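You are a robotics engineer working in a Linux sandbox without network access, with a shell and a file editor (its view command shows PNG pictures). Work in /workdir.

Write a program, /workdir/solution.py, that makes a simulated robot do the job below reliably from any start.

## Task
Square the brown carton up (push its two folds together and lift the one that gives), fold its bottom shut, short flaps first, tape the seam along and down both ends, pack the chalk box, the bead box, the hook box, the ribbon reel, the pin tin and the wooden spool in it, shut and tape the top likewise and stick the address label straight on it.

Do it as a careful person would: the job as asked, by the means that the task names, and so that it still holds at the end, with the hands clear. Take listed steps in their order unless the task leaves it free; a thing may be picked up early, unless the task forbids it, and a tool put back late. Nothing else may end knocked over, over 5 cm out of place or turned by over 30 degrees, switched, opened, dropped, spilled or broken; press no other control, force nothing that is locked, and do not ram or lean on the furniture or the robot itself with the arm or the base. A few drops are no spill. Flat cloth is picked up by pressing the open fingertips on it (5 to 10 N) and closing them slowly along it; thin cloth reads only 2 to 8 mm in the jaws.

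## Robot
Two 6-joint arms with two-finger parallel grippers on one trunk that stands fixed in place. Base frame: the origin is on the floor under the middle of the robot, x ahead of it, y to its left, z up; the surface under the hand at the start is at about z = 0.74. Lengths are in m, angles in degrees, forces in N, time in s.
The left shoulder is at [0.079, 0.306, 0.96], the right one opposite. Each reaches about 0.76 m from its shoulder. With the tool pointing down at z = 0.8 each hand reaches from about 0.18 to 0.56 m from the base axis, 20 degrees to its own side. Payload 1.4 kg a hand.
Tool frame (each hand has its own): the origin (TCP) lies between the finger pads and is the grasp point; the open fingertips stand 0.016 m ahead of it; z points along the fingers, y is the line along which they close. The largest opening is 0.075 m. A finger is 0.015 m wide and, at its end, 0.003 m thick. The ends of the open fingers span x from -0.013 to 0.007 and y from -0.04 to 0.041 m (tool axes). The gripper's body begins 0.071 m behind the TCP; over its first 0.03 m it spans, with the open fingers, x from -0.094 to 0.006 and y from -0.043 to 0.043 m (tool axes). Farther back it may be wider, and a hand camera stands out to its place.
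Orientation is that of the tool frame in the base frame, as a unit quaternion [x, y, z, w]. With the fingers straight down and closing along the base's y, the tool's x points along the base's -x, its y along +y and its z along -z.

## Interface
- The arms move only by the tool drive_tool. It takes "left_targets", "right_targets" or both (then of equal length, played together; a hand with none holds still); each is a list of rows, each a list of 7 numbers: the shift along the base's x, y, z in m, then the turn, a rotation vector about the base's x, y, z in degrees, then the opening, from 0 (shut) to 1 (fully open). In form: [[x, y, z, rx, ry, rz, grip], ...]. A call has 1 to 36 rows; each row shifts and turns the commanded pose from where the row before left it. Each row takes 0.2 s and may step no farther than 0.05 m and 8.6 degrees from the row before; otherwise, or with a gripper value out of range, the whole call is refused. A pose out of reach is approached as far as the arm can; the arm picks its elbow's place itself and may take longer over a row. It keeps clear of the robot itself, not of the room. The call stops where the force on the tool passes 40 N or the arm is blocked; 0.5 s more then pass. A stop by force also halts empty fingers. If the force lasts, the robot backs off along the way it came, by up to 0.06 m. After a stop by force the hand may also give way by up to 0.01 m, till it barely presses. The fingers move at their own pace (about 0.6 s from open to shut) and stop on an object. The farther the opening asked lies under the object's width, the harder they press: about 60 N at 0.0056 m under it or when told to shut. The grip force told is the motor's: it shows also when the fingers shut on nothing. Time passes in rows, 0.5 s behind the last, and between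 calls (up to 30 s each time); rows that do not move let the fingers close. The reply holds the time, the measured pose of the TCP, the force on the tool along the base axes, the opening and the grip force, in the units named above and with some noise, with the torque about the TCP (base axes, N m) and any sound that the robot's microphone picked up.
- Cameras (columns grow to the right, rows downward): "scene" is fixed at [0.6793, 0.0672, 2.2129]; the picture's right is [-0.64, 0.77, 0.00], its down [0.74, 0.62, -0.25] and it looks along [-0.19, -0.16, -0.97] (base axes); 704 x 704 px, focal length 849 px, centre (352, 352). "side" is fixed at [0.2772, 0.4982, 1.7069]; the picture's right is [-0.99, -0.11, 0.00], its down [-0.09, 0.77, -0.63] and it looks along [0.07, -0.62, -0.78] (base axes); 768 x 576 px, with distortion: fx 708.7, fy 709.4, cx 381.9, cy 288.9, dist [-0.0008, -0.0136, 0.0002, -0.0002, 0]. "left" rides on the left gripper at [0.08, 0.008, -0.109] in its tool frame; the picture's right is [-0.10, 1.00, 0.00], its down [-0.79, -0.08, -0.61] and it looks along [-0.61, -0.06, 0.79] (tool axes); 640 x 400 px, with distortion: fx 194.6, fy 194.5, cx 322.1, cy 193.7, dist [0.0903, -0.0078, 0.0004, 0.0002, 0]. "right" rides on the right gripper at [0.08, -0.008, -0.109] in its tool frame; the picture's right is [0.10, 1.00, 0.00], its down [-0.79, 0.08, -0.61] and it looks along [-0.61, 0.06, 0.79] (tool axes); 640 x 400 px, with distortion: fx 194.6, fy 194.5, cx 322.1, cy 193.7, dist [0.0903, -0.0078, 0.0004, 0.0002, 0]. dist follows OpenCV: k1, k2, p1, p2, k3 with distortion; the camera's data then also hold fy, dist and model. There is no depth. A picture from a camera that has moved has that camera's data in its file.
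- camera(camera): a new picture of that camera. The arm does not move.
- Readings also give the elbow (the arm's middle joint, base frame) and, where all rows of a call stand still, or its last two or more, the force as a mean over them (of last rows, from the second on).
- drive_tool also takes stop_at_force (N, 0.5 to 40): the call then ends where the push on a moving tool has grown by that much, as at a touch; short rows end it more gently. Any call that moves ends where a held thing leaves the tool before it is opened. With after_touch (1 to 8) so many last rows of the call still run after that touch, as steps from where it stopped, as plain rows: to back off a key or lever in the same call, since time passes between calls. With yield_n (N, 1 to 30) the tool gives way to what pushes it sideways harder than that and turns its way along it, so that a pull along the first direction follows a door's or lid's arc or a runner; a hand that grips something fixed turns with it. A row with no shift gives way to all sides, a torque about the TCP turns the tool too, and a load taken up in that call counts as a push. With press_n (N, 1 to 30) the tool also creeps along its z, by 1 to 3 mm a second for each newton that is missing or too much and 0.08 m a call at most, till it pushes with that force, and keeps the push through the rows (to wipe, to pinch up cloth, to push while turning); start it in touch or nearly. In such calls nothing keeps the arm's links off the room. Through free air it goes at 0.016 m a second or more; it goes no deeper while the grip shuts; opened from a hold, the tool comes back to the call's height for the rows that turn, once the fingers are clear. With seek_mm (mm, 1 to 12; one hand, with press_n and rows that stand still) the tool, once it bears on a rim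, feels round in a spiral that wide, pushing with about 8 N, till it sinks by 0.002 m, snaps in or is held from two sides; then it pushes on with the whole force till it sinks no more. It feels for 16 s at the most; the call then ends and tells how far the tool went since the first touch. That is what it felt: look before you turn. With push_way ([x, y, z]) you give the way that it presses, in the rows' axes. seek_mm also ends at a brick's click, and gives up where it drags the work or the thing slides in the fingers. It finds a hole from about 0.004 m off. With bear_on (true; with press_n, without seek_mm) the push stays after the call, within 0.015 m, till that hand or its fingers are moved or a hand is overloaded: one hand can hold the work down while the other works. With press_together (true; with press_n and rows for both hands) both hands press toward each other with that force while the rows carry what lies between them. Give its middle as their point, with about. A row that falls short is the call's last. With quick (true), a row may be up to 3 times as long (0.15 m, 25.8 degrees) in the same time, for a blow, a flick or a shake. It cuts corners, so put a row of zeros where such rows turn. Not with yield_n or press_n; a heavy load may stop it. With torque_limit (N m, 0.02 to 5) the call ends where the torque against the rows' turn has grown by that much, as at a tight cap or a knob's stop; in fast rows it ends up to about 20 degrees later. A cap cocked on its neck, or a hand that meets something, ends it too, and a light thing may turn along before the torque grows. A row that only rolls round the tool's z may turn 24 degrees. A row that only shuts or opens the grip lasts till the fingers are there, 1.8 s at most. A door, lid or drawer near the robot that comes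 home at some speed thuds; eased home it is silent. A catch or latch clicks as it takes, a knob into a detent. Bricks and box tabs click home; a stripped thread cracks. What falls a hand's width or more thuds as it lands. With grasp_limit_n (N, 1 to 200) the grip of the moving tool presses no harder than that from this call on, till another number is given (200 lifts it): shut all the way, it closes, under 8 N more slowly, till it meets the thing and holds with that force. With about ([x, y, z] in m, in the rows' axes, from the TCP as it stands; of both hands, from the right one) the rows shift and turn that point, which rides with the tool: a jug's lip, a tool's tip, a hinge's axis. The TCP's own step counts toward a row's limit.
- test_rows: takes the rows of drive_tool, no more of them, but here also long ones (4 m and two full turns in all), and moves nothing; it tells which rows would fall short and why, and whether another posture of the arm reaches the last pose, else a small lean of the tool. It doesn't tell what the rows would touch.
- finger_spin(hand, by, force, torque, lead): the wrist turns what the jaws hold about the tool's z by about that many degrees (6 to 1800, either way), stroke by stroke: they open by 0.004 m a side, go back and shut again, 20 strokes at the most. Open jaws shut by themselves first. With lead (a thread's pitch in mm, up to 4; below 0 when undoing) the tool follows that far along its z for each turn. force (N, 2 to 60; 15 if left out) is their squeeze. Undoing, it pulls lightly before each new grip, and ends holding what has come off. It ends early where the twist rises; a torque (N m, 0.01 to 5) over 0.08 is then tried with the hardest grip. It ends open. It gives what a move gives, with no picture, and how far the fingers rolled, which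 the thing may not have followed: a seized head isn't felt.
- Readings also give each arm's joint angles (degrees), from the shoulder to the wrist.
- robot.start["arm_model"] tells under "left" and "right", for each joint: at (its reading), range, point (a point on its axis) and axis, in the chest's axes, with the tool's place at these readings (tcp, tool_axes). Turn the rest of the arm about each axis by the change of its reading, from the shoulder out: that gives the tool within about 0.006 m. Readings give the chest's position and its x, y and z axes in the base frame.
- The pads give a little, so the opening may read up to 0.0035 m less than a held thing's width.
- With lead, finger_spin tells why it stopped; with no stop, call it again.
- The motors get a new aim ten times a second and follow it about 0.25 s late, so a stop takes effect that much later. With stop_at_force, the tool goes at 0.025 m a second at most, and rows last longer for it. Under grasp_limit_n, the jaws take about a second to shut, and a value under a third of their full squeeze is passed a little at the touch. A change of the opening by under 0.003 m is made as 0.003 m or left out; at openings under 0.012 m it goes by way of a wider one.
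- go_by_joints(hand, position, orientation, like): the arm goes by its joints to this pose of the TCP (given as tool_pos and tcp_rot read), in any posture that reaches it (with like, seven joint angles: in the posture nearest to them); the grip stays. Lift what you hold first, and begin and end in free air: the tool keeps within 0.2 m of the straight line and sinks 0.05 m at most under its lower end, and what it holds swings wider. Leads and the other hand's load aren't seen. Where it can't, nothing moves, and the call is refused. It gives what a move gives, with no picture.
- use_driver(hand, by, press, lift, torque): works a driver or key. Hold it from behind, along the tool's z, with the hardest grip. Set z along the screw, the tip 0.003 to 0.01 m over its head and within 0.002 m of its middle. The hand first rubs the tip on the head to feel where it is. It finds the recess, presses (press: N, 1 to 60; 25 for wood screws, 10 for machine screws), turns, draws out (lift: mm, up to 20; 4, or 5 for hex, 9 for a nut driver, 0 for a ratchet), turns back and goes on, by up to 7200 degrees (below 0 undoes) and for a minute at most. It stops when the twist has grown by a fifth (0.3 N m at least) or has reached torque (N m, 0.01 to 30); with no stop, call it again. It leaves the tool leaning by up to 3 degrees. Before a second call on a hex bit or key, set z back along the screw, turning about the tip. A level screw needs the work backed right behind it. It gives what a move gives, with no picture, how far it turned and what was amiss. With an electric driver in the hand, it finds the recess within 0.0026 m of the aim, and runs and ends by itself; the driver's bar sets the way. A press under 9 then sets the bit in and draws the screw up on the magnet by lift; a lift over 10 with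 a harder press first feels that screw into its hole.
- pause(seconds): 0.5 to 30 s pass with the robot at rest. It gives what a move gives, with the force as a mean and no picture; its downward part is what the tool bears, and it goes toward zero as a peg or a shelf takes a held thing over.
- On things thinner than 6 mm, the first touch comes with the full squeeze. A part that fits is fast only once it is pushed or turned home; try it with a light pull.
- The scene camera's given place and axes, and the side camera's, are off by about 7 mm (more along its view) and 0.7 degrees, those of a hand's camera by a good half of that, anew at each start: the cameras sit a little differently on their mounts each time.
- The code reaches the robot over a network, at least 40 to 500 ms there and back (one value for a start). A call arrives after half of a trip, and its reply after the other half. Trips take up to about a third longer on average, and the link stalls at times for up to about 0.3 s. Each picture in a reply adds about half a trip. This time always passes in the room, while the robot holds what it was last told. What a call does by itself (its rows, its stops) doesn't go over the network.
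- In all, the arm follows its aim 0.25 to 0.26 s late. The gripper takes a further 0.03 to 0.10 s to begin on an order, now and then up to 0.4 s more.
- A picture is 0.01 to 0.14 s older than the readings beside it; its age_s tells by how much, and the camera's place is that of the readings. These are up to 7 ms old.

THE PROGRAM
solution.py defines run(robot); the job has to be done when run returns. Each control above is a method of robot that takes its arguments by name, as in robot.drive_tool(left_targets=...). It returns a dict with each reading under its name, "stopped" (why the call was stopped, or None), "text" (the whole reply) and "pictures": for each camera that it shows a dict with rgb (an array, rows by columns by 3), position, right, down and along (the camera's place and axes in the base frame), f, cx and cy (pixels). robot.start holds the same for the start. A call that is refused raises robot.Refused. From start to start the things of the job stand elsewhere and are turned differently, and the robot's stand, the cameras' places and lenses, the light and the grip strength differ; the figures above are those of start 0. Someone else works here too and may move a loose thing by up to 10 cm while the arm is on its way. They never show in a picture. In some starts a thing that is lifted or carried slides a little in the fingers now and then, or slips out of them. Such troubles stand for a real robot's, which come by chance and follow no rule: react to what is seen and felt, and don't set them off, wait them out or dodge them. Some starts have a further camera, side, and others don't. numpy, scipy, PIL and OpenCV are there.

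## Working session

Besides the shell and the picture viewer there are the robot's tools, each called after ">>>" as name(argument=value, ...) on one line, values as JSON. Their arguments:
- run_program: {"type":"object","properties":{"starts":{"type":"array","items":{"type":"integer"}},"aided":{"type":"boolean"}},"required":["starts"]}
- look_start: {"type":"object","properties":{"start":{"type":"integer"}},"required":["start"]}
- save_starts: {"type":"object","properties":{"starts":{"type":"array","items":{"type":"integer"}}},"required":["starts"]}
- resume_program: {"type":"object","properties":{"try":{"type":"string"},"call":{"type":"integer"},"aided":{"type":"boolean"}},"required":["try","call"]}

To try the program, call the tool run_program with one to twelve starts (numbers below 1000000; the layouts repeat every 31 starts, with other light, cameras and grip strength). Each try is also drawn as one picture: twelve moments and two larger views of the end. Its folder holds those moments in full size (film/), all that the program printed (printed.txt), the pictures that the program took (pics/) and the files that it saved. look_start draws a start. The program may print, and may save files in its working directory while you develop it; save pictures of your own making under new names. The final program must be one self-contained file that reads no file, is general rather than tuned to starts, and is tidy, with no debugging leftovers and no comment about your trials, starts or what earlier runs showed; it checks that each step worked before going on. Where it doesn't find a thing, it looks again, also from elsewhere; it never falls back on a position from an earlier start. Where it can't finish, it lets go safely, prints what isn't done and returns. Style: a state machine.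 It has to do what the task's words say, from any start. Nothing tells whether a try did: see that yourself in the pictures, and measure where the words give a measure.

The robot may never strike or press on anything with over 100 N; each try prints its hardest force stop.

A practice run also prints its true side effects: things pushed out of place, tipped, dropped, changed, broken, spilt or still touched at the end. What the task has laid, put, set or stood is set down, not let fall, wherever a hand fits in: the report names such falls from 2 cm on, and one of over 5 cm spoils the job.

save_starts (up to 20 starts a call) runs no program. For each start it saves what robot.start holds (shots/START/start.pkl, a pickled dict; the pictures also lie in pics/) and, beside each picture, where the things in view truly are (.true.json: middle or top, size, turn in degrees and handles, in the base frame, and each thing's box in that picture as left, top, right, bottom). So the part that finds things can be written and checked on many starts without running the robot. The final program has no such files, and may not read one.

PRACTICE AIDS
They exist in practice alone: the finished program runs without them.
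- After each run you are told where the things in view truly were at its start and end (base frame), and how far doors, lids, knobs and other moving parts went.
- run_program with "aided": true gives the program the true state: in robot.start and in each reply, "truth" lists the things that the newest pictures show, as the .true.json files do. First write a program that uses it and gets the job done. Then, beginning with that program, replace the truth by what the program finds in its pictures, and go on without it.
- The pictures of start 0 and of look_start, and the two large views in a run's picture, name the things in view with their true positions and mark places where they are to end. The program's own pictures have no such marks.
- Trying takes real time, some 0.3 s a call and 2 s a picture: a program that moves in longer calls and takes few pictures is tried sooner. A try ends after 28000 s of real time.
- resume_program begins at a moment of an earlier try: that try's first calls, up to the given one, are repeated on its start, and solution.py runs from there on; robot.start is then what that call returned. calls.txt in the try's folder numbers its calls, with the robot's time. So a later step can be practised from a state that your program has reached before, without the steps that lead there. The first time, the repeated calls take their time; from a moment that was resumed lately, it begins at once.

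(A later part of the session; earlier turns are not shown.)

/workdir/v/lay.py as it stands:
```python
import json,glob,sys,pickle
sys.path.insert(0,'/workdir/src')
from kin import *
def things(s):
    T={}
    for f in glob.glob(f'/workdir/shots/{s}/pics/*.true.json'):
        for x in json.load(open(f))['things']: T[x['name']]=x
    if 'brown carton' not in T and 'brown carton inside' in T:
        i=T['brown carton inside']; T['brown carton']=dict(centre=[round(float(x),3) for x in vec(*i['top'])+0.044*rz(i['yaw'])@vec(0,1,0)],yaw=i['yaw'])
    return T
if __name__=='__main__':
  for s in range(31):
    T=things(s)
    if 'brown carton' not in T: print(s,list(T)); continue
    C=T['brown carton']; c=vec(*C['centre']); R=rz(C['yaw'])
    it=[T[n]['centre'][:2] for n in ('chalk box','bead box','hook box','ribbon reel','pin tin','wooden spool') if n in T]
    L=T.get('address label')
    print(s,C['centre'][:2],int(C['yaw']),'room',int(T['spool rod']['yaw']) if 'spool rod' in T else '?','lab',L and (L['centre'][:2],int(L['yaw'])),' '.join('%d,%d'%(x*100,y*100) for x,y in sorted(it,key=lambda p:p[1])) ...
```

```bash
cd /workdir; cat src/job3.py src/job4.py src/job5.py src/eyes.py src/find.py; cat tools/sol.sh tools/tr.sh
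```

```text
from job2 import *


# ---------------------------------------------------------------- working with the tape gun

ROLL_FORCE, CLEAR = 6.5, END + ROLLER_RADIUS


class Taper(Folder):
    """The moves with the tape gun."""

    def lift_gun(self, hold):
        arms = self.arms
        seen = self.approach('right', 'tape gun', lambda seen: over_gun(lying_gun(seen.place, seen.yaw), hold), 0.055)
        T = lying_gun(seen.place, seen.yaw) @ hold
        arms.line('right', backed(T, 0.05), T, step=0.012)
        arms.grip('right', 0, grasp_limit_n=200)
        if not 0.014 < arms.width('right') < 0.026:
            raise Trouble('the fingers missed the handle of the tape gun')
        PEEK(self, 'right')
        del self.room.seen['tape gun']
        self.hold, arms.load['right'] = hold, gun_load(hold)
        arms.weight['right'] = GUN_WEIGHT, apply(inv(hold), GUN_MIDDLE)
        arms.shift('right', 0.05 * UP, step=0.008)
        PEEK(self, 'right')

    def lay_gun(self, G):
        arms, T = self.arms, G @ self.hold
        self.go('right', shifted(T, 0.05 * UP), step=0.025)
        arms.line('right', shifted(T, 0.002 * UP), step=0.007)
        PEEK(self, 'right')
        arms.weight['right'], arms.load['right'], self.hold = (0.0, TIP), NO_LOAD, None
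        self.room.seen['tape gun'] = Sighting(1.0, G[:3, 3] + 0.028 * UP, azimuth(G[:3, 0]))
        arms.line('right', T)
        self.let_go('right', 0.05, 0.08)

    def roll(self, *spots, step=0.006):
        """Takes the roller through spots: along the seam, above the top, the gun's slope, and its push along and down."""
        C, path = self.carton, []
        for along, up, slope, push, down in spots:
            G = working_gun(C, along, up, slope)
            pushes = [(push * C.e - down * UP, apply(G, ROLLER))]
            path.append(loaded('right', G @ self.hold, pushes))
        heard = len(self.arms.sounds)
        self.arms.line('right', *path, step=step)
        G = self.arms.pose('right', pushes) @ inv(self.hold)
        TRACE('roll', vec(*spots[-1]), (apply(G, ROLLER) - C.top) @ C.T[:3, :3], round(math.degrees(math.atan2(-G[2, 0], G[:3, 0] @ C.e))), self.arms.sounds[heard:])

    def strips(self):
        """For each strip of tape since this was last asked, how often it was heard coming off the roll."""
        heard, self.arms.sounds = ''.join(self.arms.sounds), []
        return [part.count('rip') for part in heard.split('snap')]

    def hold_down(self, T, point, force):
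        """Lowers the left hand to T and presses down there with a point of it."""
        self.arms.line('left', T, loaded('left', T, [(-force * UP, apply(T, point))]), step=0.007)
        TRACE('hold', apply(self.arms.pose('left', [(-force * UP, apply(T, point))]), point) - apply(T, point), self.arms.force('left'))

    def tape_seam(self):
        arms, C, blocks = self.arms, self.carton, self.room.blocks()
        paddle = required(plan_paddle(C, blocks), 'hold the flaps down')
        self.go('right', working_gun(C, 0.155, -0.055, 88) @ self.hold, step=0.025)
        arms.travel('left', shifted(paddle_pose(C, paddle), 0.085 * UP), self.around(), 0)
        C = self.unmoved(loose(0.004, 1.5, 1, 3, 4))
        self.hold_down(paddle_pose(C, paddle), PALM_SIDE, 22)
        self.carton = C.but(L=90, R=90, N=88, F=88)
        C = self.locate(loose(0.006, 2, 1, 0, 4), (), ['left'])
        if min(C.flaps.values()) < 80:
            raise Trouble('the long flaps do not go down')
        self.strips()
        self.roll((CLEAR, -0.046, 88, 0, 0), (CLEAR, -0.046, 88, -ROLL_FORCE, 0))
        for up in (-0.036, -0.024, -0.008):
            self.roll((CLEAR, up, 88, -ROLL_FORCE, -1))
        first = self.strips()
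        self.roll((CLEAR, -0.004, 88, -1, -1), (CLEAR, 0.012, 88, 0, -1), (0.112, 0.02, 88, 0, 0), (0.098, 0.016, 88, 0, 0))
        for along, push in ((0.096, 0), (0.05, -1)):
            self.roll((along, 0.014, 88, push, ROLL_FORCE))
        begun = self.strips()
        PEEK(self, 'left')
        steady = steady_pose(C, required(plan_steady(C, blocks), 'hold the carton'))
        arms.line('left', paddle_pose(C, paddle), shifted(paddle_pose(C, paddle), 0.04 * UP), step=0.01)
        if first[-1] < 2 or len(begun) > 1 or not begun[0]:
            raise Trouble('the tape has not taken hold')
        arms.travel('left', shifted(steady, 0.035 * UP), self.around())
        self.hold_down(shifted(steady, 0.004 * UP), TIP, 16)
        for along, slope in ((0, 78), (-0.04, 60), (-0.075, 52), (-0.104, 46)):
            self.roll((along, 0.014, slope, -1, ROLL_FORCE))
        top = self.strips()
        PEEK(self)
        self.roll((-0.106, 0.014, 45, -1, 0), (-CLEAR - 0.004, 0.012, 40, -1, 0), (-CLEAR - 0.004, -0.012, 38, 0, 1))
        for up in (-0.012, -0.022, -0.032, -0.042):
            self.roll((-CLEAR, up, 38, ROLL_FORCE, 1))
        last = self.strips()
        PEEK(self, 'left')
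        self.roll((-CLEAR, -0.042, 38, 1, 1), (-CLEAR, -0.054, 42, 1, 1))
        for slope in range(46, 75, 4):
            if len(last) == 1 and 'snap' not in arms.sounds:
                self.roll((-CLEAR, -0.054, slope, 2, 1))
        self.roll((-0.15, -0.05, 60, 0, 0), (-0.16, 0.05, 65, 0, 0), step=0.012)
        self.roll((-0.02, 0.08, 70, 0, 0), step=0.02)
        arms.line('left', steady, shifted(steady, 0.045 * UP), step=0.01)
        TRACE('rips', first, begun, top, last)
        if len(top) > 1 or top[0] < 4 or last[0] < 2:
            raise Trouble('the tape does not run along the whole seam and down both ends')
from job3 import *


# ---------------------------------------------------------------- handling the items

ITEM_FORCE, OVER_RIM = 15, 0.2


class Packer(Taper):
    """The moves that take an item, put it elsewhere on the table or set it into the carton."""

    def lift_item(self, name, hand, yaw, slant):
        def grip(seen):
            return on_item(name, seen.place, seen.yaw + yaw, *slant)

        arms, opening = self.arms, min(OPEN, gape(name, yaw))
        TRACE('lift', name, hand, yaw, slant)
        T = grip(self.approach(hand, name, lambda seen: over_item(grip(seen)), opening))
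        arms.line(hand, blend(over_item(T), T, 0.45), step=0.012)
        arms.settle(hand, arms.cmd[hand])
        arms.shift(hand, 0.55 * (T - over_item(T))[:3, 3], step=0.008)
        arms.grip(hand, 0, grasp_limit_n=ITEM_FORCE)
        TRACE('width', arms.width(hand), (arms.pose(hand) - T)[:3, 3])
        if not girth(name, yaw) - 0.006 < arms.width(hand) < opening - 0.004:
            raise Trouble('the fingers missed the ' + name)
        del self.room.seen[name]
        self.held, arms.load[hand] = (hand, name, yaw, (*slant, 0)[:3]), np.array([[0, 0, 0.004, STENCILS[name].radius]])
        arms.line(hand, shifted(T, 0.015 * UP), over_item(T), step=0.012)

    def release(self, hand, by):
        self.held, self.arms.load[hand] = None, NO_LOAD
        self.arms.grip(hand, min(OPEN, self.arms.width(hand) + by))

    def put_item(self, spot, T):
        (hand, name, *_), arms = self.held, self.arms
        self.go(hand, shifted(T, 0.05 * UP), step=0.028)
        arms.line(hand, shifted(T, 0.015 * UP), step=0.012)
        arms.play({hand: between(arms.cmd[hand], T, 0.004)}, stop_at_force=6)
        self.room.seen[name] = Sighting(1.0, vec(*spot.place[:2], TABLE + ITEMS[name][2]), spot.yaw)
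        self.release(hand, 0.018)
        arms.line(hand, over_item(T), step=0.015)

    def put_back(self):
        """Puts a held item on any free spot."""
        hand, name, yaw, slant = self.held
        self.put_item(*required(plan_put(name, (hand, yaw, slant), lambda spot: [20], self.room, self.around()), 'put an item down'))

    def set_inside(self, option):
        (hand, name, *_), arms = self.held, self.arms
        self.go(hand, shifted(in_slot(self.carton, name, *option), OVER_RIM * UP), step=0.028)
        T = in_slot(self.unmoved(loose(0.005, 2)), name, *option)
        arms.line(hand, shifted(T, OVER_RIM * UP), shifted(T, 0.12 * UP), step=0.012)
        arms.settle(hand, arms.cmd[hand])
        down = shifted(arms.cmd[hand], -0.121 * UP)
        for aside in (0, 0.006, -0.006):
            goal = shifted(down, aside * (column(name) or -1) * self.carton.e)
            if aside:
                arms.line(hand, shifted(goal, (arms.cmd[hand][2, 3] + 0.008 - goal[2, 3]) * UP), step=0.005)
            stop = arms.play({hand: between(arms.cmd[hand], goal, 0.005)}, stop_at_force=8)
            TRACE('inside', option, (arms.pose(hand) - T)[:3, 3] @ self.carton.T[:3, :3], arms.force(hand), stop)
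            PEEK(self, hand)
            if arms.pose(hand)[2, 3] < T[2, 3] + 0.014:
                break
        else:
            arms.shift(hand, (T[2, 3] + OVER_RIM - arms.cmd[hand][2, 3]) * UP, step=0.012)
            raise Trouble('the hand does not get into the carton')
        self.packed.append(name)
        self.release(hand, 0.012)
        arms.shift(hand, OVER_RIM * UP, step=0.012)
from job4 import *


# ---------------------------------------------------------------- handling the label

class Labeller(Packer):
    """The moves that peel the label off its feeder and stick it on."""

    def peel(self):
        arms = self.arms
        hold = label_hold(*required(plan_label(self.room.seen['label'], self.carton, self.room.blocks('label')), 'take the label'))
        self.park(['right'])
        T = on_feeder(self.approach('left', 'label', lambda seen: over_label(on_feeder(seen) @ hold), 0.035)) @ hold
        ahead = unit(T[:3, 2] * (1, 1, 0))
        arms.line('left', shifted(T, -0.035 * ahead), step=0.012)
        arms.settle('left', arms.cmd['left'])
        arms.shift('left', 0.035 * ahead, step=0.008)
        arms.grip('left', 0, grasp_limit_n=60)
        PEEK(self, 'left')
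        self.label, arms.load['left'] = hold, np.array([[*apply(inv(hold), (0.01, 0, -0.025)), 0.045]])
        self.room.seen['feeder'] = self.room.seen.pop('label')
        for _ in range(4):
            arms.shift('left', 0.0175 * UP + 0.0035 * ahead, step=0.005)
            TRACE('peel', arms.force('left'), arms.width('left'), arms.sounds[-2:])
        arms.shift('left', 0.05 * UP)

    def see_label(self, name, L):
        """Looks for the label near a pose with the scene camera and the right hand, if need be from several sides."""
        for skip in (0, 25, 50):
            self.eyes.watch('right', L[:3, 3], 0.08, self.around(), skip, distances=(0.24, 0.3))
            views = [self.eyes.look(camera) for camera in ('scene', 'right')]
            seen = max((search(view, name, L[:3, 3], 0.025, azimuth(L[:3, 0]), 24, floor=L[2, 3]) for view in views), key=lambda s: s.score)
            TRACE(name, seen.score, apply(inv(L), seen.place), seen.yaw - azimuth(L[:3, 0]))
            if seen.score > 0.5:
                return seen.T
        raise Trouble('the label is not to be seen over the carton')

    def lay_label(self):
        arms, hold = self.arms, self.label
        C, sight = self.carton, self.eyes.scene_eye - self.carton.top
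        hanging = frame(C.top + 0.046 * sight / sight[2], rz(C.yaw))
        shown = shifted(hanging @ hold, 0.029 * UP + 0.008 * C.e)
        self.go('left', shown, step=0.02)
        goal = label_place(self.unmoved(loose(0.005, 2)))
        T = goal @ inv(self.see_label('hanging label', hanging)) @ hanging @ hold
        C, R = self.carton, required(plan_dab(self.carton, T, self.room.blocks()), 'press the label on')
        arms.travel('right', dab(goal, R, (0.06, 0), 0.06), self.around(), 0)
        arms.line('left', shifted(T, 0.07 * UP + 0.012 * C.e), shifted(T, 0.055 * UP + 0.012 * C.e), shifted(T, 0.005 * UP), step=0.005)
        PEEK(self, 'right')
        arms.line('right', dab(goal, R, (0.025, 0), 0.015), dab(goal, R, (0.025, 0)), dab(goal, R, (0.025, 0), 0, 10), step=0.007)
        self.label, arms.load['left'], self.labelled = None, NO_LOAD, True
        arms.grip('left', 0.012)
        arms.line('left', shifted(T, 0.008 * UP - 0.04 * C.e), shifted(T, 0.04 * UP - 0.07 * C.e), step=0.008)
        arms.line('right', dab(goal, R, (0.025, 0)), dab(goal, R, (0.025, 0), 0.05), step=0.012)

    def dab_label(self):
        """Presses the label on all over. Returns by how much it is askew."""
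        C = self.carton
        L, R = self.see_label('stuck label', label_place(C)), required(plan_dab(C, None, self.room.blocks()), 'press the label on')
        spots = [(x, y) for x in (0.01, 0.03, 0.048, -0.01, -0.03, -0.048) for y in (0, -0.027, 0.027)]
        self.go('right', dab(L, R, spots[0], 0.04), 0)
        self.arms.line('right', *[dab(L, R, spot, *press) for spot in spots
                                  for press in ((0.008, 0), (0.003, 0), (0, 3), (0, 7), (0, 7), (0, 7), (0.002, 0), (0.008, 0))])
        self.arms.shift('right', 0.04 * UP)
        return wrap(azimuth(L[:3, 0]) - C.yaw)
from motion import *


# ---------------------------------------------------------------- looking

EYE = vec(0.08, 0, -0.109)


def looking(target, az, dip, distance, roll):
    """A tool pose from which the hand's camera sees a point clear of the fingers."""
    R = pointing(az, dip, roll) @ ry(14)
    return frame(target - distance * heading(az, dip) - R @ EYE, R)


def vantages(hand, target, distances=(0.38, 0.32, 0.45)):
    """Poses for looking at a point, the handiest first."""
    az, s = azimuth(target - arm_base(hand)), SIDE[hand]
    options = variants((20, 45, 0, 70, -25), (45, 32, 60, 75), distances, (0, 45, -45, 90, -90))
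    return (looking(target, az - s * swing, dip, distance, s * roll) for swing, dip, distance, roll in options)


class Eyes:
    """Takes pictures and places them in the true frame."""

    def __init__(self, robot, arms):
        self.robot, self.arms = robot, arms
        self.mount, self.scene_move, self.scene_eye, self.doubt = {}, np.eye(4), None, 6.0

    def look(self, camera):
        view = View(self.robot.camera(camera=camera)['pictures'][camera])
        view.camera, view.given = camera, view.T
        view.reads, view.shapes = ({h: get(h) for h in HANDS} for get in (self.arms.read, self.arms.shape))
        if camera in HANDS:
            self.mount.setdefault(camera, inv(view.reads[camera]) @ view.T)
            view.reads[camera] = view.T @ inv(self.mount[camera])
            view.shapes[camera] = hand_balls(self.arms.width(camera))[:-4]
        return self.place(view)

    def place(self, view):
        tools = {h: self.arms.truing[h].true(view.reads[h]) for h in HANDS}
        view.hidden = np.vstack([arm_balls(h, reach(h, tools[h]), view.shapes[h]) for h in HANDS])
        if view.camera in HANDS:
            view.tool = tools[view.camera]
            view.T = view.tool @ self.arms.truing[view.camera].mount @ self.mount[view.camera]
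            view.pivot, view.spread = view.tool[:3, 3], self.doubt * vec(0.003, 0.003, 0.003, 0.6, 0.6, 0.6)
        else:
            view.T = self.scene_move @ view.given
            view.pivot, view.spread = vec(0.45, -0.2, TABLE), vec(0.002, 0.002, 0.004, 0.3, 0.3, 0.25)
            self.scene_eye = view.T[:3, 3]
        return view

    def unblocked(self, hand, T, target, radius):
        """By how many millimetres an arm in this pose keeps out of the scene camera's view of a ball."""
        balls = arm_balls(hand, reach(hand, T), hand_balls(0))
        return 1000 * (np.linalg.norm(np.cross(balls[:, :3] - target, unit(self.scene_eye - target)), axis=1) - balls[:, 3] - radius).min()

    def watch(self, hand, target, radius, blocks, skip=0, **options):
        """Takes a hand to where both it and the scene camera see a ball; skip leaves out the handiest poses."""
        beside = self.arms.balls(other(hand))

        def margins(T):
            yield comfort({hand: T}, 0.03, blocks)
            balls = arm_balls(hand, reach(hand, T), hand_balls(0.03))
            yield 1000 * min(room_gap(balls, blocks) - 0.025, arms_gap(balls, beside) - 0.05)
            yield 12 + 0.05 * self.unblocked(hand, T, target, radius)

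        poses = (T for T in itertools.islice(vantages(hand, target, **options), skip, None) if spare(ik(hand, T)) > 0)
        margin, T = best(poses, margins, 12)
        if margin < 2:
            return False
        d, a = gap(T, self.arms.cmd[hand])
        if d > 0.03 or a > 6:
            self.arms.travel(hand, T, blocks)
        return True


def roughly(view, C):
    """The carton moved and turned on the table to where the view is brownest."""
    grid = np.array([(x, y, 0) for x in (-0.9, 0, 0.9) for y in (-0.8, 0.8)])
    P = np.vstack([apply(b.T, grid * b.half) for b in C.blocks()])
    shifts = np.array([(x, y, 0) for x in np.arange(-12, 13) * 0.0125 for y in np.arange(-12, 13) * 0.0125])
    brown, found = view.brown(), []
    for yaw in range(-40, 41, 8):
        M = about(C.middle, rz(yaw))
        Q = apply(M, P) + shifts[:, None]
        score = np.where(view.shows(Q.reshape(-1, 3)).reshape(Q.shape[:2]), view.read(brown, view.pixels(Q)), 0.6).mean(axis=1)
        score -= 0.1 * np.linalg.norm(shifts, axis=1) + 0.0003 * abs(yaw)
        found.append((score.max(), shifted(M, shifts[score.argmax()])))
    return C.but(max(found, key=lambda f: f[0])[1] @ C.T)
from calib import *


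# ---------------------------------------------------------------- finding things by their tops

GREY, WHITE, PRINTED, DARK = (-0.08, 0, 0), (0.3, 0, 0), (0.2, 0, 0), (-0.8, -0.05, 0)
BLUE, PURPLE, ORANGE, GREEN = (-0.2, -0.77, 0), (-0.32, -0.11, -0.45), (-0.2, 0.95, 0.13), (-0.3, -0.35, 0.28)
RED, WOOD, BROWN = (-0.45, 0.8, -0.5), (-0.1, 0.46, 0.04), (-0.37, 0.59, 0.06)


def tone(colours):
    return np.tanh(np.asarray(colours, np.float32) * np.float32((1.3, 1.2, 2.0)))


class Stencil:
    """What the top of a thing looks like.

    A part is its middle, its radius or half sizes and its colour; later parts cover earlier ones.
    The table is expected in a border round them. The look repeats after the period, in degrees.
    A top with a slope rises along its x."""

    def __init__(self, height, period, border, *parts, slope=0):
        self.height, self.period, self.border, self.parts, self.slope = height, period, border, parts, slope
        self.radius = max(np.linalg.norm(np.abs(p) + h) if np.ndim(h) else np.linalg.norm(p) + h for p, h, _ in parts)

    def outside(self, xy):
        """For each part, how far outside of it the points lie."""
        return [(np.abs(xy - p) - h).max(axis=-1) if np.ndim(h) else np.linalg.norm(xy - p, axis=-1) - h
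                for p, h, _ in self.parts]

    def paint(self, xy, cell, eye):
        """Tones and weights at points of the level plane as seen from the eye. The thing's sides have no weight."""
        eye, points = eye @ ry(-self.slope), xy @ ry(-self.slope)[:2]
        xy = (eye + (points - eye) * eye[2] / (eye[2] - points[..., 2:]))[..., :2]
        foot = eye[:2] * self.height / max(eye[2], 0.05)
        outside = self.outside(xy)
        tones = np.broadcast_to(tone(GREY), xy.shape[:2] + (3,))
        for d, (_, _, colour) in zip(outside, self.parts):
            share = ramp(-d, -cell, cell)[..., None]
            tones = tones * (1 - share) + tone(colour) * share
        d = np.min(outside, axis=0)
        sides = np.min([self.outside(xy - s * foot) for s in (0.25, 0.5, 0.75, 1)], axis=(0, 1))
        weights = np.maximum(ramp(-d, -cell, 0), 0.5 * ramp(self.border - d, 0, cell) * ramp(sides, -cell, 0))
        return tones.astype(np.float32), (weights / weights.sum()).astype(np.float32)


def box_top(size, colour):
    half = vec(*size[:2]) / 2
    return Stencil(size[2], 180, 0.01, ((0, 0), half, colour), ((0, 0), half * (0.86, 0.55), PRINTED))


def round_top(height, *rings):
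    return Stencil(height, 0, 0.01, *[((0, 0), r, colour) for r, colour in rings])


def label_top(slope):
    return Stencil(0, 360, 0.001, ((0, 0), (0.069, 0.049), BROWN), ((0, 0), (0.057, 0.038), WHITE),
                   ((-0.033, 0), (0.013, 0.028), GREY), slope=slope)


ITEMS = {'chalk box': (0.056, 0.044, 0.024), 'bead box': (0.05, 0.036, 0.034), 'hook box': (0.058, 0.038, 0.02),
         'ribbon reel': (0.052, 0.052, 0.028), 'pin tin': (0.046, 0.046, 0.026), 'wooden spool': (0.036, 0.036, 0.041)}
STENCILS = {
    'chalk box': box_top(ITEMS['chalk box'], BLUE),
    'bead box': box_top(ITEMS['bead box'], PURPLE),
    'hook box': box_top(ITEMS['hook box'], ORANGE),
    'ribbon reel': round_top(0.028, (0.026, WHITE), (0.0145, GREEN), (0.0045, DARK)),
    'pin tin': round_top(0.026, (0.023, WHITE), (0.0195, RED)),
    'wooden spool': round_top(0.041, (0.018, WOOD), (0.004, DARK)),
    'label': Stencil(0.075, 360, 0.008, ((0, 0.029), (0.058, 0.054), DARK), ((0, 0), (0.038, 0.057), WHITE),
                     ((0, -0.034), (0.026, 0.01), GREY)),
    'stuck label': label_top(0),
    'hanging label': label_top(-35),
    'tape gun': Stencil(0.057, 360, 0.012, ((0.01, 0), (0.063, 0.0105), RED), ((0.128, 0.026), 0.053, ORANGE),
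                        ((0.128, 0.026), 0.037, RED), ((0.232, -0.035), 0.013, DARK)),
    'rod block': Stencil(0.028, 180, 0.02, ((0, 0), (0.115, 0.025), BROWN)),
    'sheet': Stencil(0.003, 360, 0.02, ((0.05, 0), (0.05, 0.205), PRINTED), ((0.052, 0.1), (0.026, 0.038), BROWN),
                     ((0.047, -0.1), (0.036, 0.05), BROWN), ((0.03, -0.1), (0.018, 0.027), PRINTED), slope=58),
    'flat carton': Stencil(0.008, 180, 0.025, ((0, 0), (0.185, 0.125), BROWN))}


class Sighting:
    """Where a thing's top was seen, how it is turned and how well it matched (up to 1)."""

    def __init__(self, score, place, yaw):
        self.score, self.place, self.yaw = score, place, yaw
        self.T = frame(place, rz(yaw))


def match(view, stencil, centre, reach, yaws, cell, taken=()):
    """The best match of a stencil in the level plane through the centre, within a reach along x and y.

    Places within the taken blocks don't count."""
    m = math.ceil((stencil.radius + stencil.border) / cell)
    nx, ny = (np.ceil(np.broadcast_to(reach, 2) / cell).astype(int) + m)
    xy = cell * np.stack(np.mgrid[-nx:nx + 1, -ny:ny + 1], axis=-1)
    P = centre + np.dstack([xy, 0 * xy[..., 0]])
    coarse = P[1::3, 1::3].reshape(-1, 3)
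    shown, free = (cv2.resize(mask.reshape(P[1::3, 1::3, 0].shape).astype(np.float32), P.shape[1::-1])
                   for mask in (view.shows(coarse), distances(coarse, taken) > 0))
    seen = tone(view.read(cv2.merge([view.light, view.warm, view.green]), view.pixels(P))) * shown[..., None]
    planes, ignored = [*cv2.split(seen), (seen * seen).sum(axis=2)], np.float32((0.97, 0.75, 0.75))
    best, places, free = Sighting(-1.0, centre, 0.0), P[m:-m, m:-m], free[m:-m, m:-m]
    for yaw in yaws:
        R = rz(yaw)
        tones, weights = stencil.paint(xy[nx - m:nx + m + 1, ny - m:ny + m + 1] @ R[:2, :2], cell, (view.T[:3, 3] - centre) @ R)
        pattern = (tones - ignored * (tones * weights[..., None]).sum(axis=(0, 1))) * weights[..., None]
        sums = np.dstack([cv2.matchTemplate(plane, weights, cv2.TM_CCORR) for plane in planes])
        own, power = (pattern * tones).sum(), np.maximum(sums[..., 3] - sums[..., :3] ** 2 @ ignored, 0)
        score = free * cv2.matchTemplate(seen, pattern, cv2.TM_CCORR) / np.sqrt(own * (power + 0.1 * own))
        i, j = np.unravel_index(score.argmax(), score.shape)
        if score[i, j] > best.score:
            best = Sighting(float(score[i, j]), places[i, j], float(yaw))
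    return best


def search(view, name, centre, reach, yaw=0.0, swing=180.0, taken=(), floor=TABLE):
    """Looks for a thing that stands on a level floor, first coarsely and then finely."""
    stencil = STENCILS[name]
    centre, swing = vec(centre[0], centre[1], floor + stencil.height), min(swing, stencil.period / 2)
    cell = float(np.clip(stencil.radius / 16, 0.002, 0.005))
    step = min(15.0, math.degrees(4 * cell / stencil.radius))
    rough = match(view, stencil, centre, reach, yaw + np.arange(-swing, swing + 0.1, step), cell, taken)
    turns = np.linspace(-0.7 * step, 0.7 * step, 11) if stencil.period else [0.0]
    return match(view, stencil, rough.place, 3 * cell, rough.yaw + np.array(turns), cell / 2.5)
#!/bin/bash
# sol.sh [resume] [state] [stop state]
q(){ if [ -z "$1" -o "$1" = - ]; then echo None; else echo "'$1'"; fi; }
cat > /workdir/solution.py <<X
import sys; sys.path.insert(0,'/workdir/src')
def run(robot):
    import harness; harness.main(robot,$(q $1),$(q $2),lambda job,name: name==$(q $3))
X
#!/bin/bash
# tr.sh RUN_start from to : trace and log between two calls
python3 - "$@" <<'X'
import sys,re,glob
d=glob.glob('/workdir/runs/%s_start%s'%tuple(sys.argv[1].split('/')))[0]; a,b=int(sys.argv[2]),int(sys.argv[3]); rows=[]; n=0; mode=(sys.argv[4:]or['tl'])[0]
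if 't' in mode:
  for i,l in enumerate(open(d+'/trace.txt')):
    m=re.search(r'(?:@|call )(\d+)',l)
    if m: n=int(m[1])
    if a<=n<=b: rows.append((n+0.5,i,l.rstrip()[:170]))
if 'l' in mode:
  for l in open(d+'/log.txt'):
    n=int(l.split()[0])
    if a<=n<=b: rows.append((n,0,re.sub(r' t\d+','',l.rstrip(),1).replace(', ',' ').replace('the force on the tool changed by as much as was asked','FORCE').split('; the comm')[0][:190]))
for r in sorted(rows): print(r[2])
X
```

```bash
cd /workdir; grep -h "out of reach" runs/094_start*/log.txt | cut -c1-330; tools/tr.sh 094/2 338 357; ls runs/094_start2 | head -20; tail -3 runs/094_start2/calls.txt | cut -c1-400
```

```text
341 t681 locate:154<fold_short:96 R36 [0.2007, -0.2237, 1.1331] F[0.5, -0.5, -2.0] w0.0280 right hand out of reach, approached as far as the arm can: row 14 (row 14: the arm can't take that pose from this posture; short by 0.027 m and 6.0 degrees)
632 t1152 go:37<bend:177 R36 [0.2369, -0.287, 1.3379] F[0.7, -0.9, 1.5] w0.0347 right hand out of reach, approached as far as the arm can: row 14 (row 14: the arm can't take that pose from this posture; short by 0.023 m and 8.0 degrees)
692 t1312 park:30<free_hands:234 R36 [0.1815, -0.3505, 1.2671] F[-0.5, -0.3, -2.0] w0.0551 right hand out of reach, approached as far as the arm can: row 21 (row 21: joint 4 at its end (1 is at the shoulder); short by 0.005 m and 1.0 degrees)
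1046 t2012 go:37<approach:93 R36 [0.2115, -0.2999, 1.1449] F[0.6, -0.2, -1.8] w0.0551 right hand out of reach, approached as far as the arm can: row 6 (row 6: joint 4 at its end (1 is at the shoulder); short by 0.005 m and 1.0 degrees)
1467 t2867 park:30<free_hands:234 R36 [0.2052, -0.2443, 1.3509] F[-0.1, 0.6, 1.4] w0.0551 right hand out of reach, approached as far as the arm can: row 21 (row 21: joint 4 at its end (1 is at the shoulder); short by 0.022 m and 6.0 degrees)
322 t555 go:37<lay_gun:29 R36 [0.2386, -0.314, 1.4312] F[0.3, 0.2, -2.9] w0.0218 right hand out of reach, approached as far as the arm can: row 14 (row 14: the arm can't take that pose from this posture; short by 0.016 m and 4.0 degrees)
338 let_go:103<bend:199 R1 [0.4207 -0.1295 0.9764] F[-0.1 -0.5 0.3] w0.0280
339 let_go:104<bend:199 R3 [0.4116 -0.1511 1.0139] F[-1.0 0.6 -0.9] w0.0280
340 locate:154<fold_short:96 L17 [0.3937 -0.0185 1.0352] F[-0.9 -0.2 -0.3] w0.0000
341 locate:154<fold_short:96 R36 [0.2007 -0.2237 1.1331] F[0.5 -0.5 -2.0] w0.0280 right hand out of reach approached as far as the arm can: row 14 (row 14: the arm can't take that pose from 
   at call 341 run:107<travel:200<watch:73<locate:154<fold_short:96
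342 free_hands:229<regroup:238 L3 [0.3936 -0.0181 1.0342] F[-1.6 0.9 -0.8] w0.0000
343 free_hands:229<regroup:238 R3 [0.2008 -0.224 1.1332] F[0.3 -0.2 -1.2] w0.0280
344 park:30<free_hands:234 R9 [0.3089 -0.279 1.1945] F[0.5 -0.3 -1.4] w0.0280
345 park:30<free_hands:234 L17 [0.3079 0.4076 1.0634] F[0.6 -0.6 0.6] w0.0000
346 locate:154<regroup:242 L20 [0.3725 -0.0592 1.0619] F[0.2 -1.2 1.1] w0.0000
347 locate:154<regroup:242 R9 [0.252 -0.2908 1.042] F[-0.1 -0.5 0.6] w0.0280
  fit@350 slr (0.438 -0.215 -80) sk82 L23 R22 N-2 sup0.68 n502 | [-1  0  0] y-79.0 t90 sk82 bB-1 fB-2 fT1 lB21 rB20
  fit@350 slr (0.439 -0.215 -79) sk82 L22 R22 N-2 sup0.68 n502 | [-1  0  0] y-79.0 t90 sk82 bB-1 fB-2 fT1 lB21 rB20
  see@351 tape gun scene 0.91 [-6  5] -1
  see@351 pin tin scene 0.55 [-2  0] 0
== fold_short call 351 t699 cpu52
    press {'left': (0, 55, 0), 'right': (30, 62, 0)}
352 go_both:42<press_short_flaps:211 L6 [0.4253 -0.0748 0.9802] F[0.3 -0.3 0.6] w0.0000
353 go_both:42<press_short_flaps:211 R16 [0.4555 -0.3435 0.9872] F[-2.0 1.1 -1.6] w0.0000
  fit@356 slr (0.438 -0.215 -79) sk82 L23 R23 N-1 sup0.72 n370 | [-1  0  0] y-79.0 t90 sk82 bB-1 fB-2 lB21 rB20
Trouble in fold_short: a pose is out of the reach of the left arm
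357 press_short_flaps:214<fold_short:99 L32 [0.4242 -0.1297 0.8866] F[2.6 -3.2 2.5] w0.0000 R32 [0.4492 -0.2826 0.8963] F[-0.8 1.5 1.5] w0.0000
   at call 357 reach:190<read:40<aim:59<play:84<run:105<both:122<press_short_flaps:215<fold_short:99
Trouble in fold_short: a pose is out of the reach of the left arm
calls.txt
film
film.png
finds.pkl
fits.pkl
log.txt
pics
printed.txt
solution.py
state_1.pkl
state_116.pkl
state_120.pkl
state_146.pkl
state_150.pkl
state_176.pkl
state_180.pkl
state_206.pkl
state_210.pkl
state_237.pkl
state_241.pkl
368 738.5 s camera
369 739.0 s camera
370 739.5 s camera<stdin>:11: DeprecationWarning: 'count' is passed as positional argument
```

```bash
cd /workdir; sed -i "s/re.sub(r' t\\\\d+','',l.rstrip(),1)/re.sub(r' t\\\\d+','',l.rstrip(),count=1)/" tools/tr.sh; ls runs/094_start0 | grep -v state_; for s in 0 4 5 7; do echo start $s; grep -h "left the\|thud" runs/094_start$s/log.txt | sed 's/; the comm.*//; s/, / /g' | cut -c1-190; done
```

```text
calls.txt
film
film.png
finds.pkl
fits.pkl
log.txt
pics
printed.txt
solution.py
trace.txt
start 0
213 t400 squeeze:237<crease_short:106 R2 [0.3964 -0.3409 0.8943] F[1.2 0.6 3.7] w0.0442 stopped in row 2 (right hand): the held thing left the tool
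214 t401 squeeze:237<crease_short:106 R2 [0.4012 -0.3459 0.8975] F[-1.9 0.2 -0.5] w0.0316 stopped in row 2 (right hand): the held thing left the tool
215 t403 squeeze:237<crease_short:106 R2 [0.4017 -0.351 0.8972] F[0.8 0.3 2.0] w0.0211 stopped in row 2 (right hand): the held thing left the tool
216 t404 squeeze:237<crease_short:106 R2 [0.4025 -0.3544 0.8972] F[-1.7 1.6 0.2] w0.0122 stopped in row 2 (right hand): the held thing left the tool
230 t425 squeeze:237<crease_short:106 R2 [0.3533 -0.1565 0.8968] F[-1.2 -1.5 0.8] w0.0330 stopped in row 2 (right hand): the held thing left the tool
231 t426 squeeze:237<crease_short:106 R2 [0.3525 -0.1506 0.8967] F[-1.3 -0.4 0.0] w0.0204 stopped in row 2 (right hand): the held thing left the tool
232 t428 squeeze:237<crease_short:106 R2 [0.3511 -0.1458 0.8968] F[-1.2 -0.9 1.0] w0.0119 stopped in row 2 (right hand): the held thing left the tool
569 t1151 go:37<set_inside:50 R36 [0.4436 -0.0654 0.9912] F[0.9 1.0 1.7] w0.0241 heard: thud stopped in row 23 (right hand): the held thing left the tool
763 t1527 squeeze:237<crease_short:106 R2 [0.4247 -0.3207 0.8248] F[-3.1 0.5 0.3] w0.0211 stopped in row 2 (right hand): the held thing left the tool
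764 t1528 squeeze:237<crease_short:106 R2 [0.4266 -0.3308 0.8253] F[1.7 1.1 1.0] w0.0126 stopped in row 2 (right hand): the held thing left the tool
780 t1550 squeeze:237<crease_short:106 R2 [0.3791 -0.1225 0.8253] F[-0.3 -0.4 0.2] w0.0204 stopped in row 2 (right hand): the held thing left the tool
781 t1552 squeeze:237<crease_short:106 R2 [0.3779 -0.12 0.8253] F[0.8 0.2 1.4] w0.0126 stopped in row 2 (right hand): the held thing left the tool
851 t1652 go:37<tape_seam:62 R36 [0.3183 -0.6014 0.9102] F[0.2 -1.8 -0.3] w0.0000 stopped in row 5 (right hand): the held thing left the tool
start 4
192 t317 squeeze:237<crease_short:106 R2 [0.4188 -0.3035 0.8966] F[0.3 0.1 2.0] w0.0112 stopped in row 2 (right hand): the held thing left the tool
207 t332 squeeze:237<crease_short:106 R2 [0.3433 -0.1009 0.8978] F[-1.7 -1.6 -0.2] w0.0115 stopped in row 2 (right hand): the held thing left the tool
441 t768 go:37<set_inside:50 R36 [0.3401 -0.0199 0.9416] F[-1.3 1.7 0.1] w0.0208 stopped in row 5 (right hand): the held thing left the tool
681 t1226 squeeze:237<crease_short:106 R2 [0.4146 -0.3249 0.8265] F[0.1 -0.4 2.4] w0.0211 stopped in row 2 (right hand): the held thing left the tool
start 5
238 t406 squeeze:237<crease_short:106 R2 [0.3382 -0.1193 0.8935] F[-1.1 -1.2 0.4] w0.0131 stopped in row 2 (right hand): the held thing left the tool
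422 t750 lift_item:28<fetch:174 R8 [0.3398 0.1331 0.8461] F[0.2 -0.6 0.2] w0.0143 stopped in row 8 (right hand): the held thing left the tool
513 t942 go:37<set_inside:50 R21 [0.3858 -0.0755 1.1641] F[-0.8 0.2 -0.9] w0.0140 heard: thud stopped in row 8 (right hand): the held thing left the tool
894 t1696 put_item:37<put_back:46 R3 [0.3576 -0.023 0.7896] F[-1.5 -1.5 1.4] w0.0235 stopped in row 2 (right hand): the held thing left the tool
956 t1820 lift_item:28<fetch:174 R8 [0.3538 -0.021 0.8379] F[1.0 1.5 0.1] w0.0056 stopped in row 8 (right hand): the held thing left the tool
start 7
161 t270 squeeze:237<crease_short:106 R2 [0.3967 -0.2786 0.8962] F[0.3 -0.7 2.3] w0.0213 stopped in row 2 (right hand): the held thing left the tool
162 t271 squeeze:237<crease_short:106 R2 [0.4001 -0.2865 0.8963] F[-0.9 0.7 0.2] w0.0119 stopped in row 2 (right hand): the held thing left the tool
237 t375 lift_gun:24<take_gun:127 R7 [0.4062 -0.5506 0.8256] F[0.4 -0.1 -1.9] w0.0000 stopped in row 7 (right hand): the held thing left the tool
493 t904 lift_item:28<fetch:174 R8 [0.2895 0.107 0.8101] F[-1.3 -0.8 -0.2] w0.0363 stopped in row 5 (right hand): the held thing left the tool
681 t1269 squeeze:237<crease_short:106 R2 [0.3901 -0.2949 0.8263] F[0.1 0.5 1.8] w0.0350 stopped in row 2 (right hand): the held thing left the tool
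682 t1270 squeeze:237<crease_short:106 R2 [0.3954 -0.3046 0.8261] F[-1.4 0.8 -1.4] w0.0220 stopped in row 2 (right hand): the held thing left the tool
```

```bash
cd /workdir; for s in 0 1 2 4 5 6 7 8; do echo start $s; grep -B3 "not where it was seen\|has been moved" runs/094_start$s/trace.txt | grep "see@\|fit@" | cut -c1-100 | head -8;  grep review runs/094_start$s/trace.txt | head -3; done
```

```text
start 0
    review ribbon reel 0.8709 [ 0.1815 -0.0594  0.    ]
start 1
    review hook box 0.8459 [0.0238 0.0156 0.    ]
    review pin tin 0.3045 [ 0.0012 -0.002   0.    ]
    review pin tin 0.3047 [ 0.0012 -0.002   0.    ]
start 2
start 4
  see@458 hook box right 0.87 [0 0] -1
  see@498 hook box right 0.13 [-71  28] -23
start 5
    review chalk box 0.8377 [-0.0015  0.0099  0.    ]
    review hook box 0.8339 [0.0889 0.0058 0.    ]
    review hook box 0.8269 [-0.0016  0.0213  0.    ]
start 6
start 7
  fit@219 slr (0.481 -0.223 -52) sk88 L90 R91 N42 F42 sup0.85 n647 | [1 1 0] y-52.0 t90 sk89 bB41 fB
  see@221 tape gun right 0.80 [ 3 -1] 0
  see@248 tape gun scene 0.81 [-1  7] -2
  see@250 tape gun right 0.81 [ 5 -2] 0
  see@560 pin tin right 0.04 [72 12] 0
    review ribbon reel 0.6848 [-0.0649  0.0471  0.    ]
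    review pin tin 0.3165 [-0.0745 -0.0141  0.    ]
start 8
```

```bash
cd /workdir; cat v/rooms.py; grep -n "arm_base\|chain(" src/*.py | grep -v "^src/dev" | cut -c1-140; grep -h " width \| down " runs/094_start*/trace.txt | awk 'NR%3==0' | cut -c1-80 | head -30
```

```text
import sys,pickle,time; sys.path.insert(0,'/workdir/src'); sys.path.insert(0,'/workdir/v')
from room import *
from lay import things
from c1 import flat
np.set_printoptions(precision=3,suppress=True,linewidth=200)
OUT=pickle.load(open('/workdir/v/d5.pkl','rb'))
def room(s):
    R=Room(); T=things(s)
    for n,S in OUT[s].items():
        t=T.get('address label' if n=='label' else n)
        if t and n!='rod block': R.seen[n]=Sighting(1,vec(*t['centre'][:2],t['foot_top_z'][1]),t['yaw'])
        elif S.score>{'tape gun':0.8,'rod block':0.45,'sheet':0.5}.get(n,9): R.seen[n]=S
    R.anchor()
    if 'tape gun' not in R.seen: G=R.bench@R.LANDMARKS['tape gun']; R.seen['tape gun']=Sighting(1,G[:3,3]+0.057*UP,azimuth(G[:3,0]))
    return R
if __name__=='__main__':
    for s in range(31): R=room(s); print(s,R.bench[:2,3],round(azimuth(R.bench[:3,0])),len(R.seen),end=' | ')
    T=frame((0.4,-0.2,0.9),pointing(10,60)); B=R.blocks(); t=time.time()
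    for i in range(1000): comfort({'right':T},0,B)
    print(time.time()-t,len(B),pointing(20,50,30)-axes(heading(20,50),heading(110))@rz(30))
src/body.py:51:    shoulder, elbow, pitch, yaw, tool = chain(hand, q)
src/calib.py:30:        for n, (link, (mass, at)) in enumerate(zip(chain(self.hand, q), self.MASSES), 2):
src/eyes.py:17:    az, s = azimuth(target - arm_base(hand)), SIDE[hand]
src/job1.py:70:        hands = sorted(HANDS, key=lambda h: np.linalg.norm(target - arm_base(h)))
src/job1.py:80:        for view in itertools.chain(views, self.views_of(*region[:2])):
src/kin.py:138:def arm_base(hand):
src/kin.py:149:def chain(hand, q):
src/kin.py:151:    shoulder = frame(arm_base(hand), rz(q[0])) @ frame((0.02, 0, 0), ry(q[1]))
src/kin.py:160:    return chain(hand, q)[-1]
src/kin.py:166:    w = T[:3, 3] - HAND * R[:, 2] - CRANK * R[:, 0] - arm_base(hand)
src/kin.py:203:    shoulder, elbow, pitch, yaw, _ = chain(hand, q)
src/kin.py:204:    points = [arm_base(hand)] + [T[:3, 3] for T in (shoulder, elbow, pitch, yaw, yaw)]
src/plan.py:401:        yaws = azimuth(place - arm_base(hand)) + vec(*sorted(range(-105, 106, 15), key=abs))
    down [ 0.0006 -0.0003 -0.0003] [0.2 0.5 1.8]
    width 0.049 [ 0.002  -0.0012  0.0002]
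    width 0.051 [-0.0005  0.0006 -0.0025]
    width 0.051 [0.0013 0.0008 0.0003]
    width 0.0452 [ 0.0018 -0.0002 -0.0008]
    down [ 0.0018 -0.0006  0.0029] [-0.4  0.4  1.8]
    width 0.0601 [ 0.0011  0.0006 -0.0001]
    width 0.0462 [-0.0005 -0.0007 -0.0007]
    width 0.0372 [-0.      0.0012  0.0009]
    width 0.0 [-0.0013 -0.0006 -0.001 ]
    width 0.0453 [ 0.0008 -0.0003 -0.0018]
    width 0.0353 [-0.0005  0.0001  0.0009]
    down [ 0.0007 -0.0009  0.0025] [-0.4 -0.9  0.7]
    down [ 0.0003 -0.0007  0.0007] [ 0.7 -0.4  2. ]
    width 0.0437 [ 0.0008 -0.001  -0.0012]
    width 0.0493 [ 0.0002 -0.0012  0.    ]
    width 0.0382 [ 0.0002  0.0001 -0.0012]
    width 0.0371 [ 0.0005 -0.0012  0.0003]
    width 0.0371 [-0.0007 -0.0007  0.0003]
    width 0.0372 [-0.0003  0.0015  0.0007]
    width 0.0372 [0.0013 0.0004 0.0003]
    width 0.0371 [ 0.0003 -0.0017  0.0003]
    width 0.0372 [ 0.0004 -0.0007 -0.0006]
    width 0.0371 [ 0.0024 -0.0023 -0.0003]
    width 0.0371 [ 0.0016  0.0007 -0.0008]
    width 0.0371 [ 0.0002  0.0012 -0.0008]
    down [-0.0004 -0.0014  0.0009] [ 0.4 -0.4  2.3]
    width 0.0438 [ 0.0002 -0.0001  0.0007]
    width 0.0374 [ 0.001   0.0023 -0.0027]
    width 0.0506 [0.     0.0005 0.0006]
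```

```bash
cd /workdir; sed -n 1,110p src/vision.py
```

```text
from carton import *


# ---------------------------------------------------------------- pictures

def ramp(x, low, high):
    return np.clip((x - low) / (high - low), 0.0, 1.0)


class View:
    """A picture, its camera's lens and pose, and its colours with the cast taken out."""

    def __init__(self, picture):
        R = axes(picture['along'], picture['down'])
        self.T = frame(picture['position'], R)
        self.focal = vec(picture['f'], picture.get('fy', picture['f']))
        self.centre = vec(picture['cx'], picture['cy']) - 0.5
        self.dist = np.array(picture.get('dist', np.zeros(5)), float)
        self.size = vec(*picture['rgb'].shape[1::-1])
        self.log = np.log(cv2.GaussianBlur(picture['rgb'].astype(np.float32), (0, 0), 0.7) + 8)
        r, g, b = cv2.split(self.log)
        self.light, warm, green = (r + g + b) / 3, r - b, g - (r + b) / 2
        plain = (self.light > np.median(self.light) - 0.2) & (np.abs(warm - 0.12) < 0.33) & (np.abs(green) < 0.12)
        if plain.sum() < 500:
            self.warm, self.green, self.level = warm - 0.1, green, 5.0
        else:
            self.warm, self.green = warm - np.percentile(warm[plain], 30), green - np.median(green[plain])
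            self.level = float(np.median(self.light[plain]))
        self.light = self.light - self.level
        self.hidden = np.zeros((0, 4))
        self.spread = np.full(6, 1e-6)
        self.pivot = self.T[:3, 3]

    def pixels(self, P, T=None):
        d = apply(inv(self.T if T is None else T), P)
        z = np.maximum(d[..., 2], 1e-3)
        x, y = d[..., 0] / z, d[..., 1] / z
        k1, k2, p1, p2, k3 = self.dist
        r2 = np.minimum(x * x + y * y, 5.0)
        f = 1 + r2 * (k1 + r2 * (k2 + r2 * k3))
        uv = np.stack([x * f + 2 * p1 * x * y + p2 * (r2 + 2 * x * x), y * f + p1 * (r2 + 2 * y * y) + 2 * p2 * x * y], -1)
        return uv * self.focal + self.centre

    def rays(self, uv):
        xy = cv2.undistortPoints(((np.asarray(uv, float) - self.centre) / self.focal).reshape(-1, 1, 2), np.eye(3), self.dist)
        d = np.column_stack([xy[:, 0], np.ones(len(xy))]) @ self.T[:3, :3].T
        return d / np.linalg.norm(d, axis=1, keepdims=True)

    def shows(self, P, border=2):
        """Which of the points lie in the picture and not behind the robot."""
        uv = self.pixels(P)
        ok = ((uv > border) & (uv < self.size - 1 - border)).all(axis=-1)
        d, c = P - self.T[:3, 3], self.hidden[:, :3] - self.T[:3, 3]
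        far = np.linalg.norm(d, axis=1, keepdims=True)
        along = d / far @ c.T
        behind = ((c * c).sum(axis=1) - along ** 2 < self.hidden[:, 3] ** 2) & (along > 0) & (along < far)
        return ok & ~behind.any(axis=1)

    @staticmethod
    def read(image, uv):
        uv = np.asarray(uv, np.float32)
        return cv2.remap(image, uv[..., 0], uv[..., 1], cv2.INTER_LINEAR, borderMode=cv2.BORDER_REPLICATE)

    def brown(self):
        return (ramp(self.warm, 0.2, 0.42) * ramp(self.green, -0.12, -0.05)).astype(np.float32)

    def black(self):
        return (ramp(-self.light, 0.55, 0.85) * ramp(-self.warm, -0.45, -0.3)).astype(np.float32)


# ---------------------------------------------------------------- fitting a shape to the edges in pictures

def first_hits(origin, rays, blocks):
    """For each ray: how far the nearest block is, the normal of the face met and whether that is a board's rim."""
    R = np.array([b.T[:3, :3] for b in blocks])
    half = np.array([b.half for b in blocks])
    o = np.array([(origin - b.T[:3, 3]) @ b.T[:3, :3] for b in blocks])[:, None]
    d = rays @ R
    d = np.where(np.abs(d) < 1e-9, 1e-9, d)
    near, far = (-np.sign(d) * half[:, None] - o) / d, (np.sign(d) * half[:, None] - o) / d
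    enter = near.max(axis=2)
    enter = np.where((enter < far.min(axis=2)) & (enter > 0), enter, 9.0)
    which, each = enter.argmin(axis=0), np.arange(len(rays))
    axis = near[which, each].argmax(axis=1)
    return enter[which, each], R[which, :, axis], (half[which, axis] > 0.005) & (half[which].min(axis=1) < 0.005)


FREE, STEP, RIM_EDGE, CREASE = range(4)


class Outline:
    """Points on those edges of some blocks that a view should show, and the picture across each of them."""

    def __init__(self, view, blocks, step):
        eye, rows = view.T[:3, 3], []
        for i, block in enumerate(blocks):
            o = (eye - block.T[:3, 3]) @ block.T[:3, :3]
            for a in np.flatnonzero(block.half > 0.005):
                b, c = sorted({0, 1, 2} - {a}, key=lambda k: -block.half[k])
                for sb, sc in ((1, 1), (1, -1), (-1, 1), (-1, -1)):
                    faces = int(sb * o[b] > block.half[b]) + int(sc * o[c] > block.half[c])
                    if not faces:
                        continue
                    p, out = np.zeros((40, 3)), np.zeros(3)
                    p[:, a], p[:, b], p[:, c] = np.linspace(-0.92, 0.92, 40), sb, sc
                    out[b], out[c] = sb, sc if faces == 1 else -sc
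                    p *= block.half
                    uv = view.pixels(apply(block.T, p))
                    walked = np.cumsum(np.linalg.norm(np.diff(uv, axis=0, prepend=uv[:1]), axis=1)) / step + 0.5
                    p = p[np.diff(np.floor(walked), prepend=0) > 0]
```

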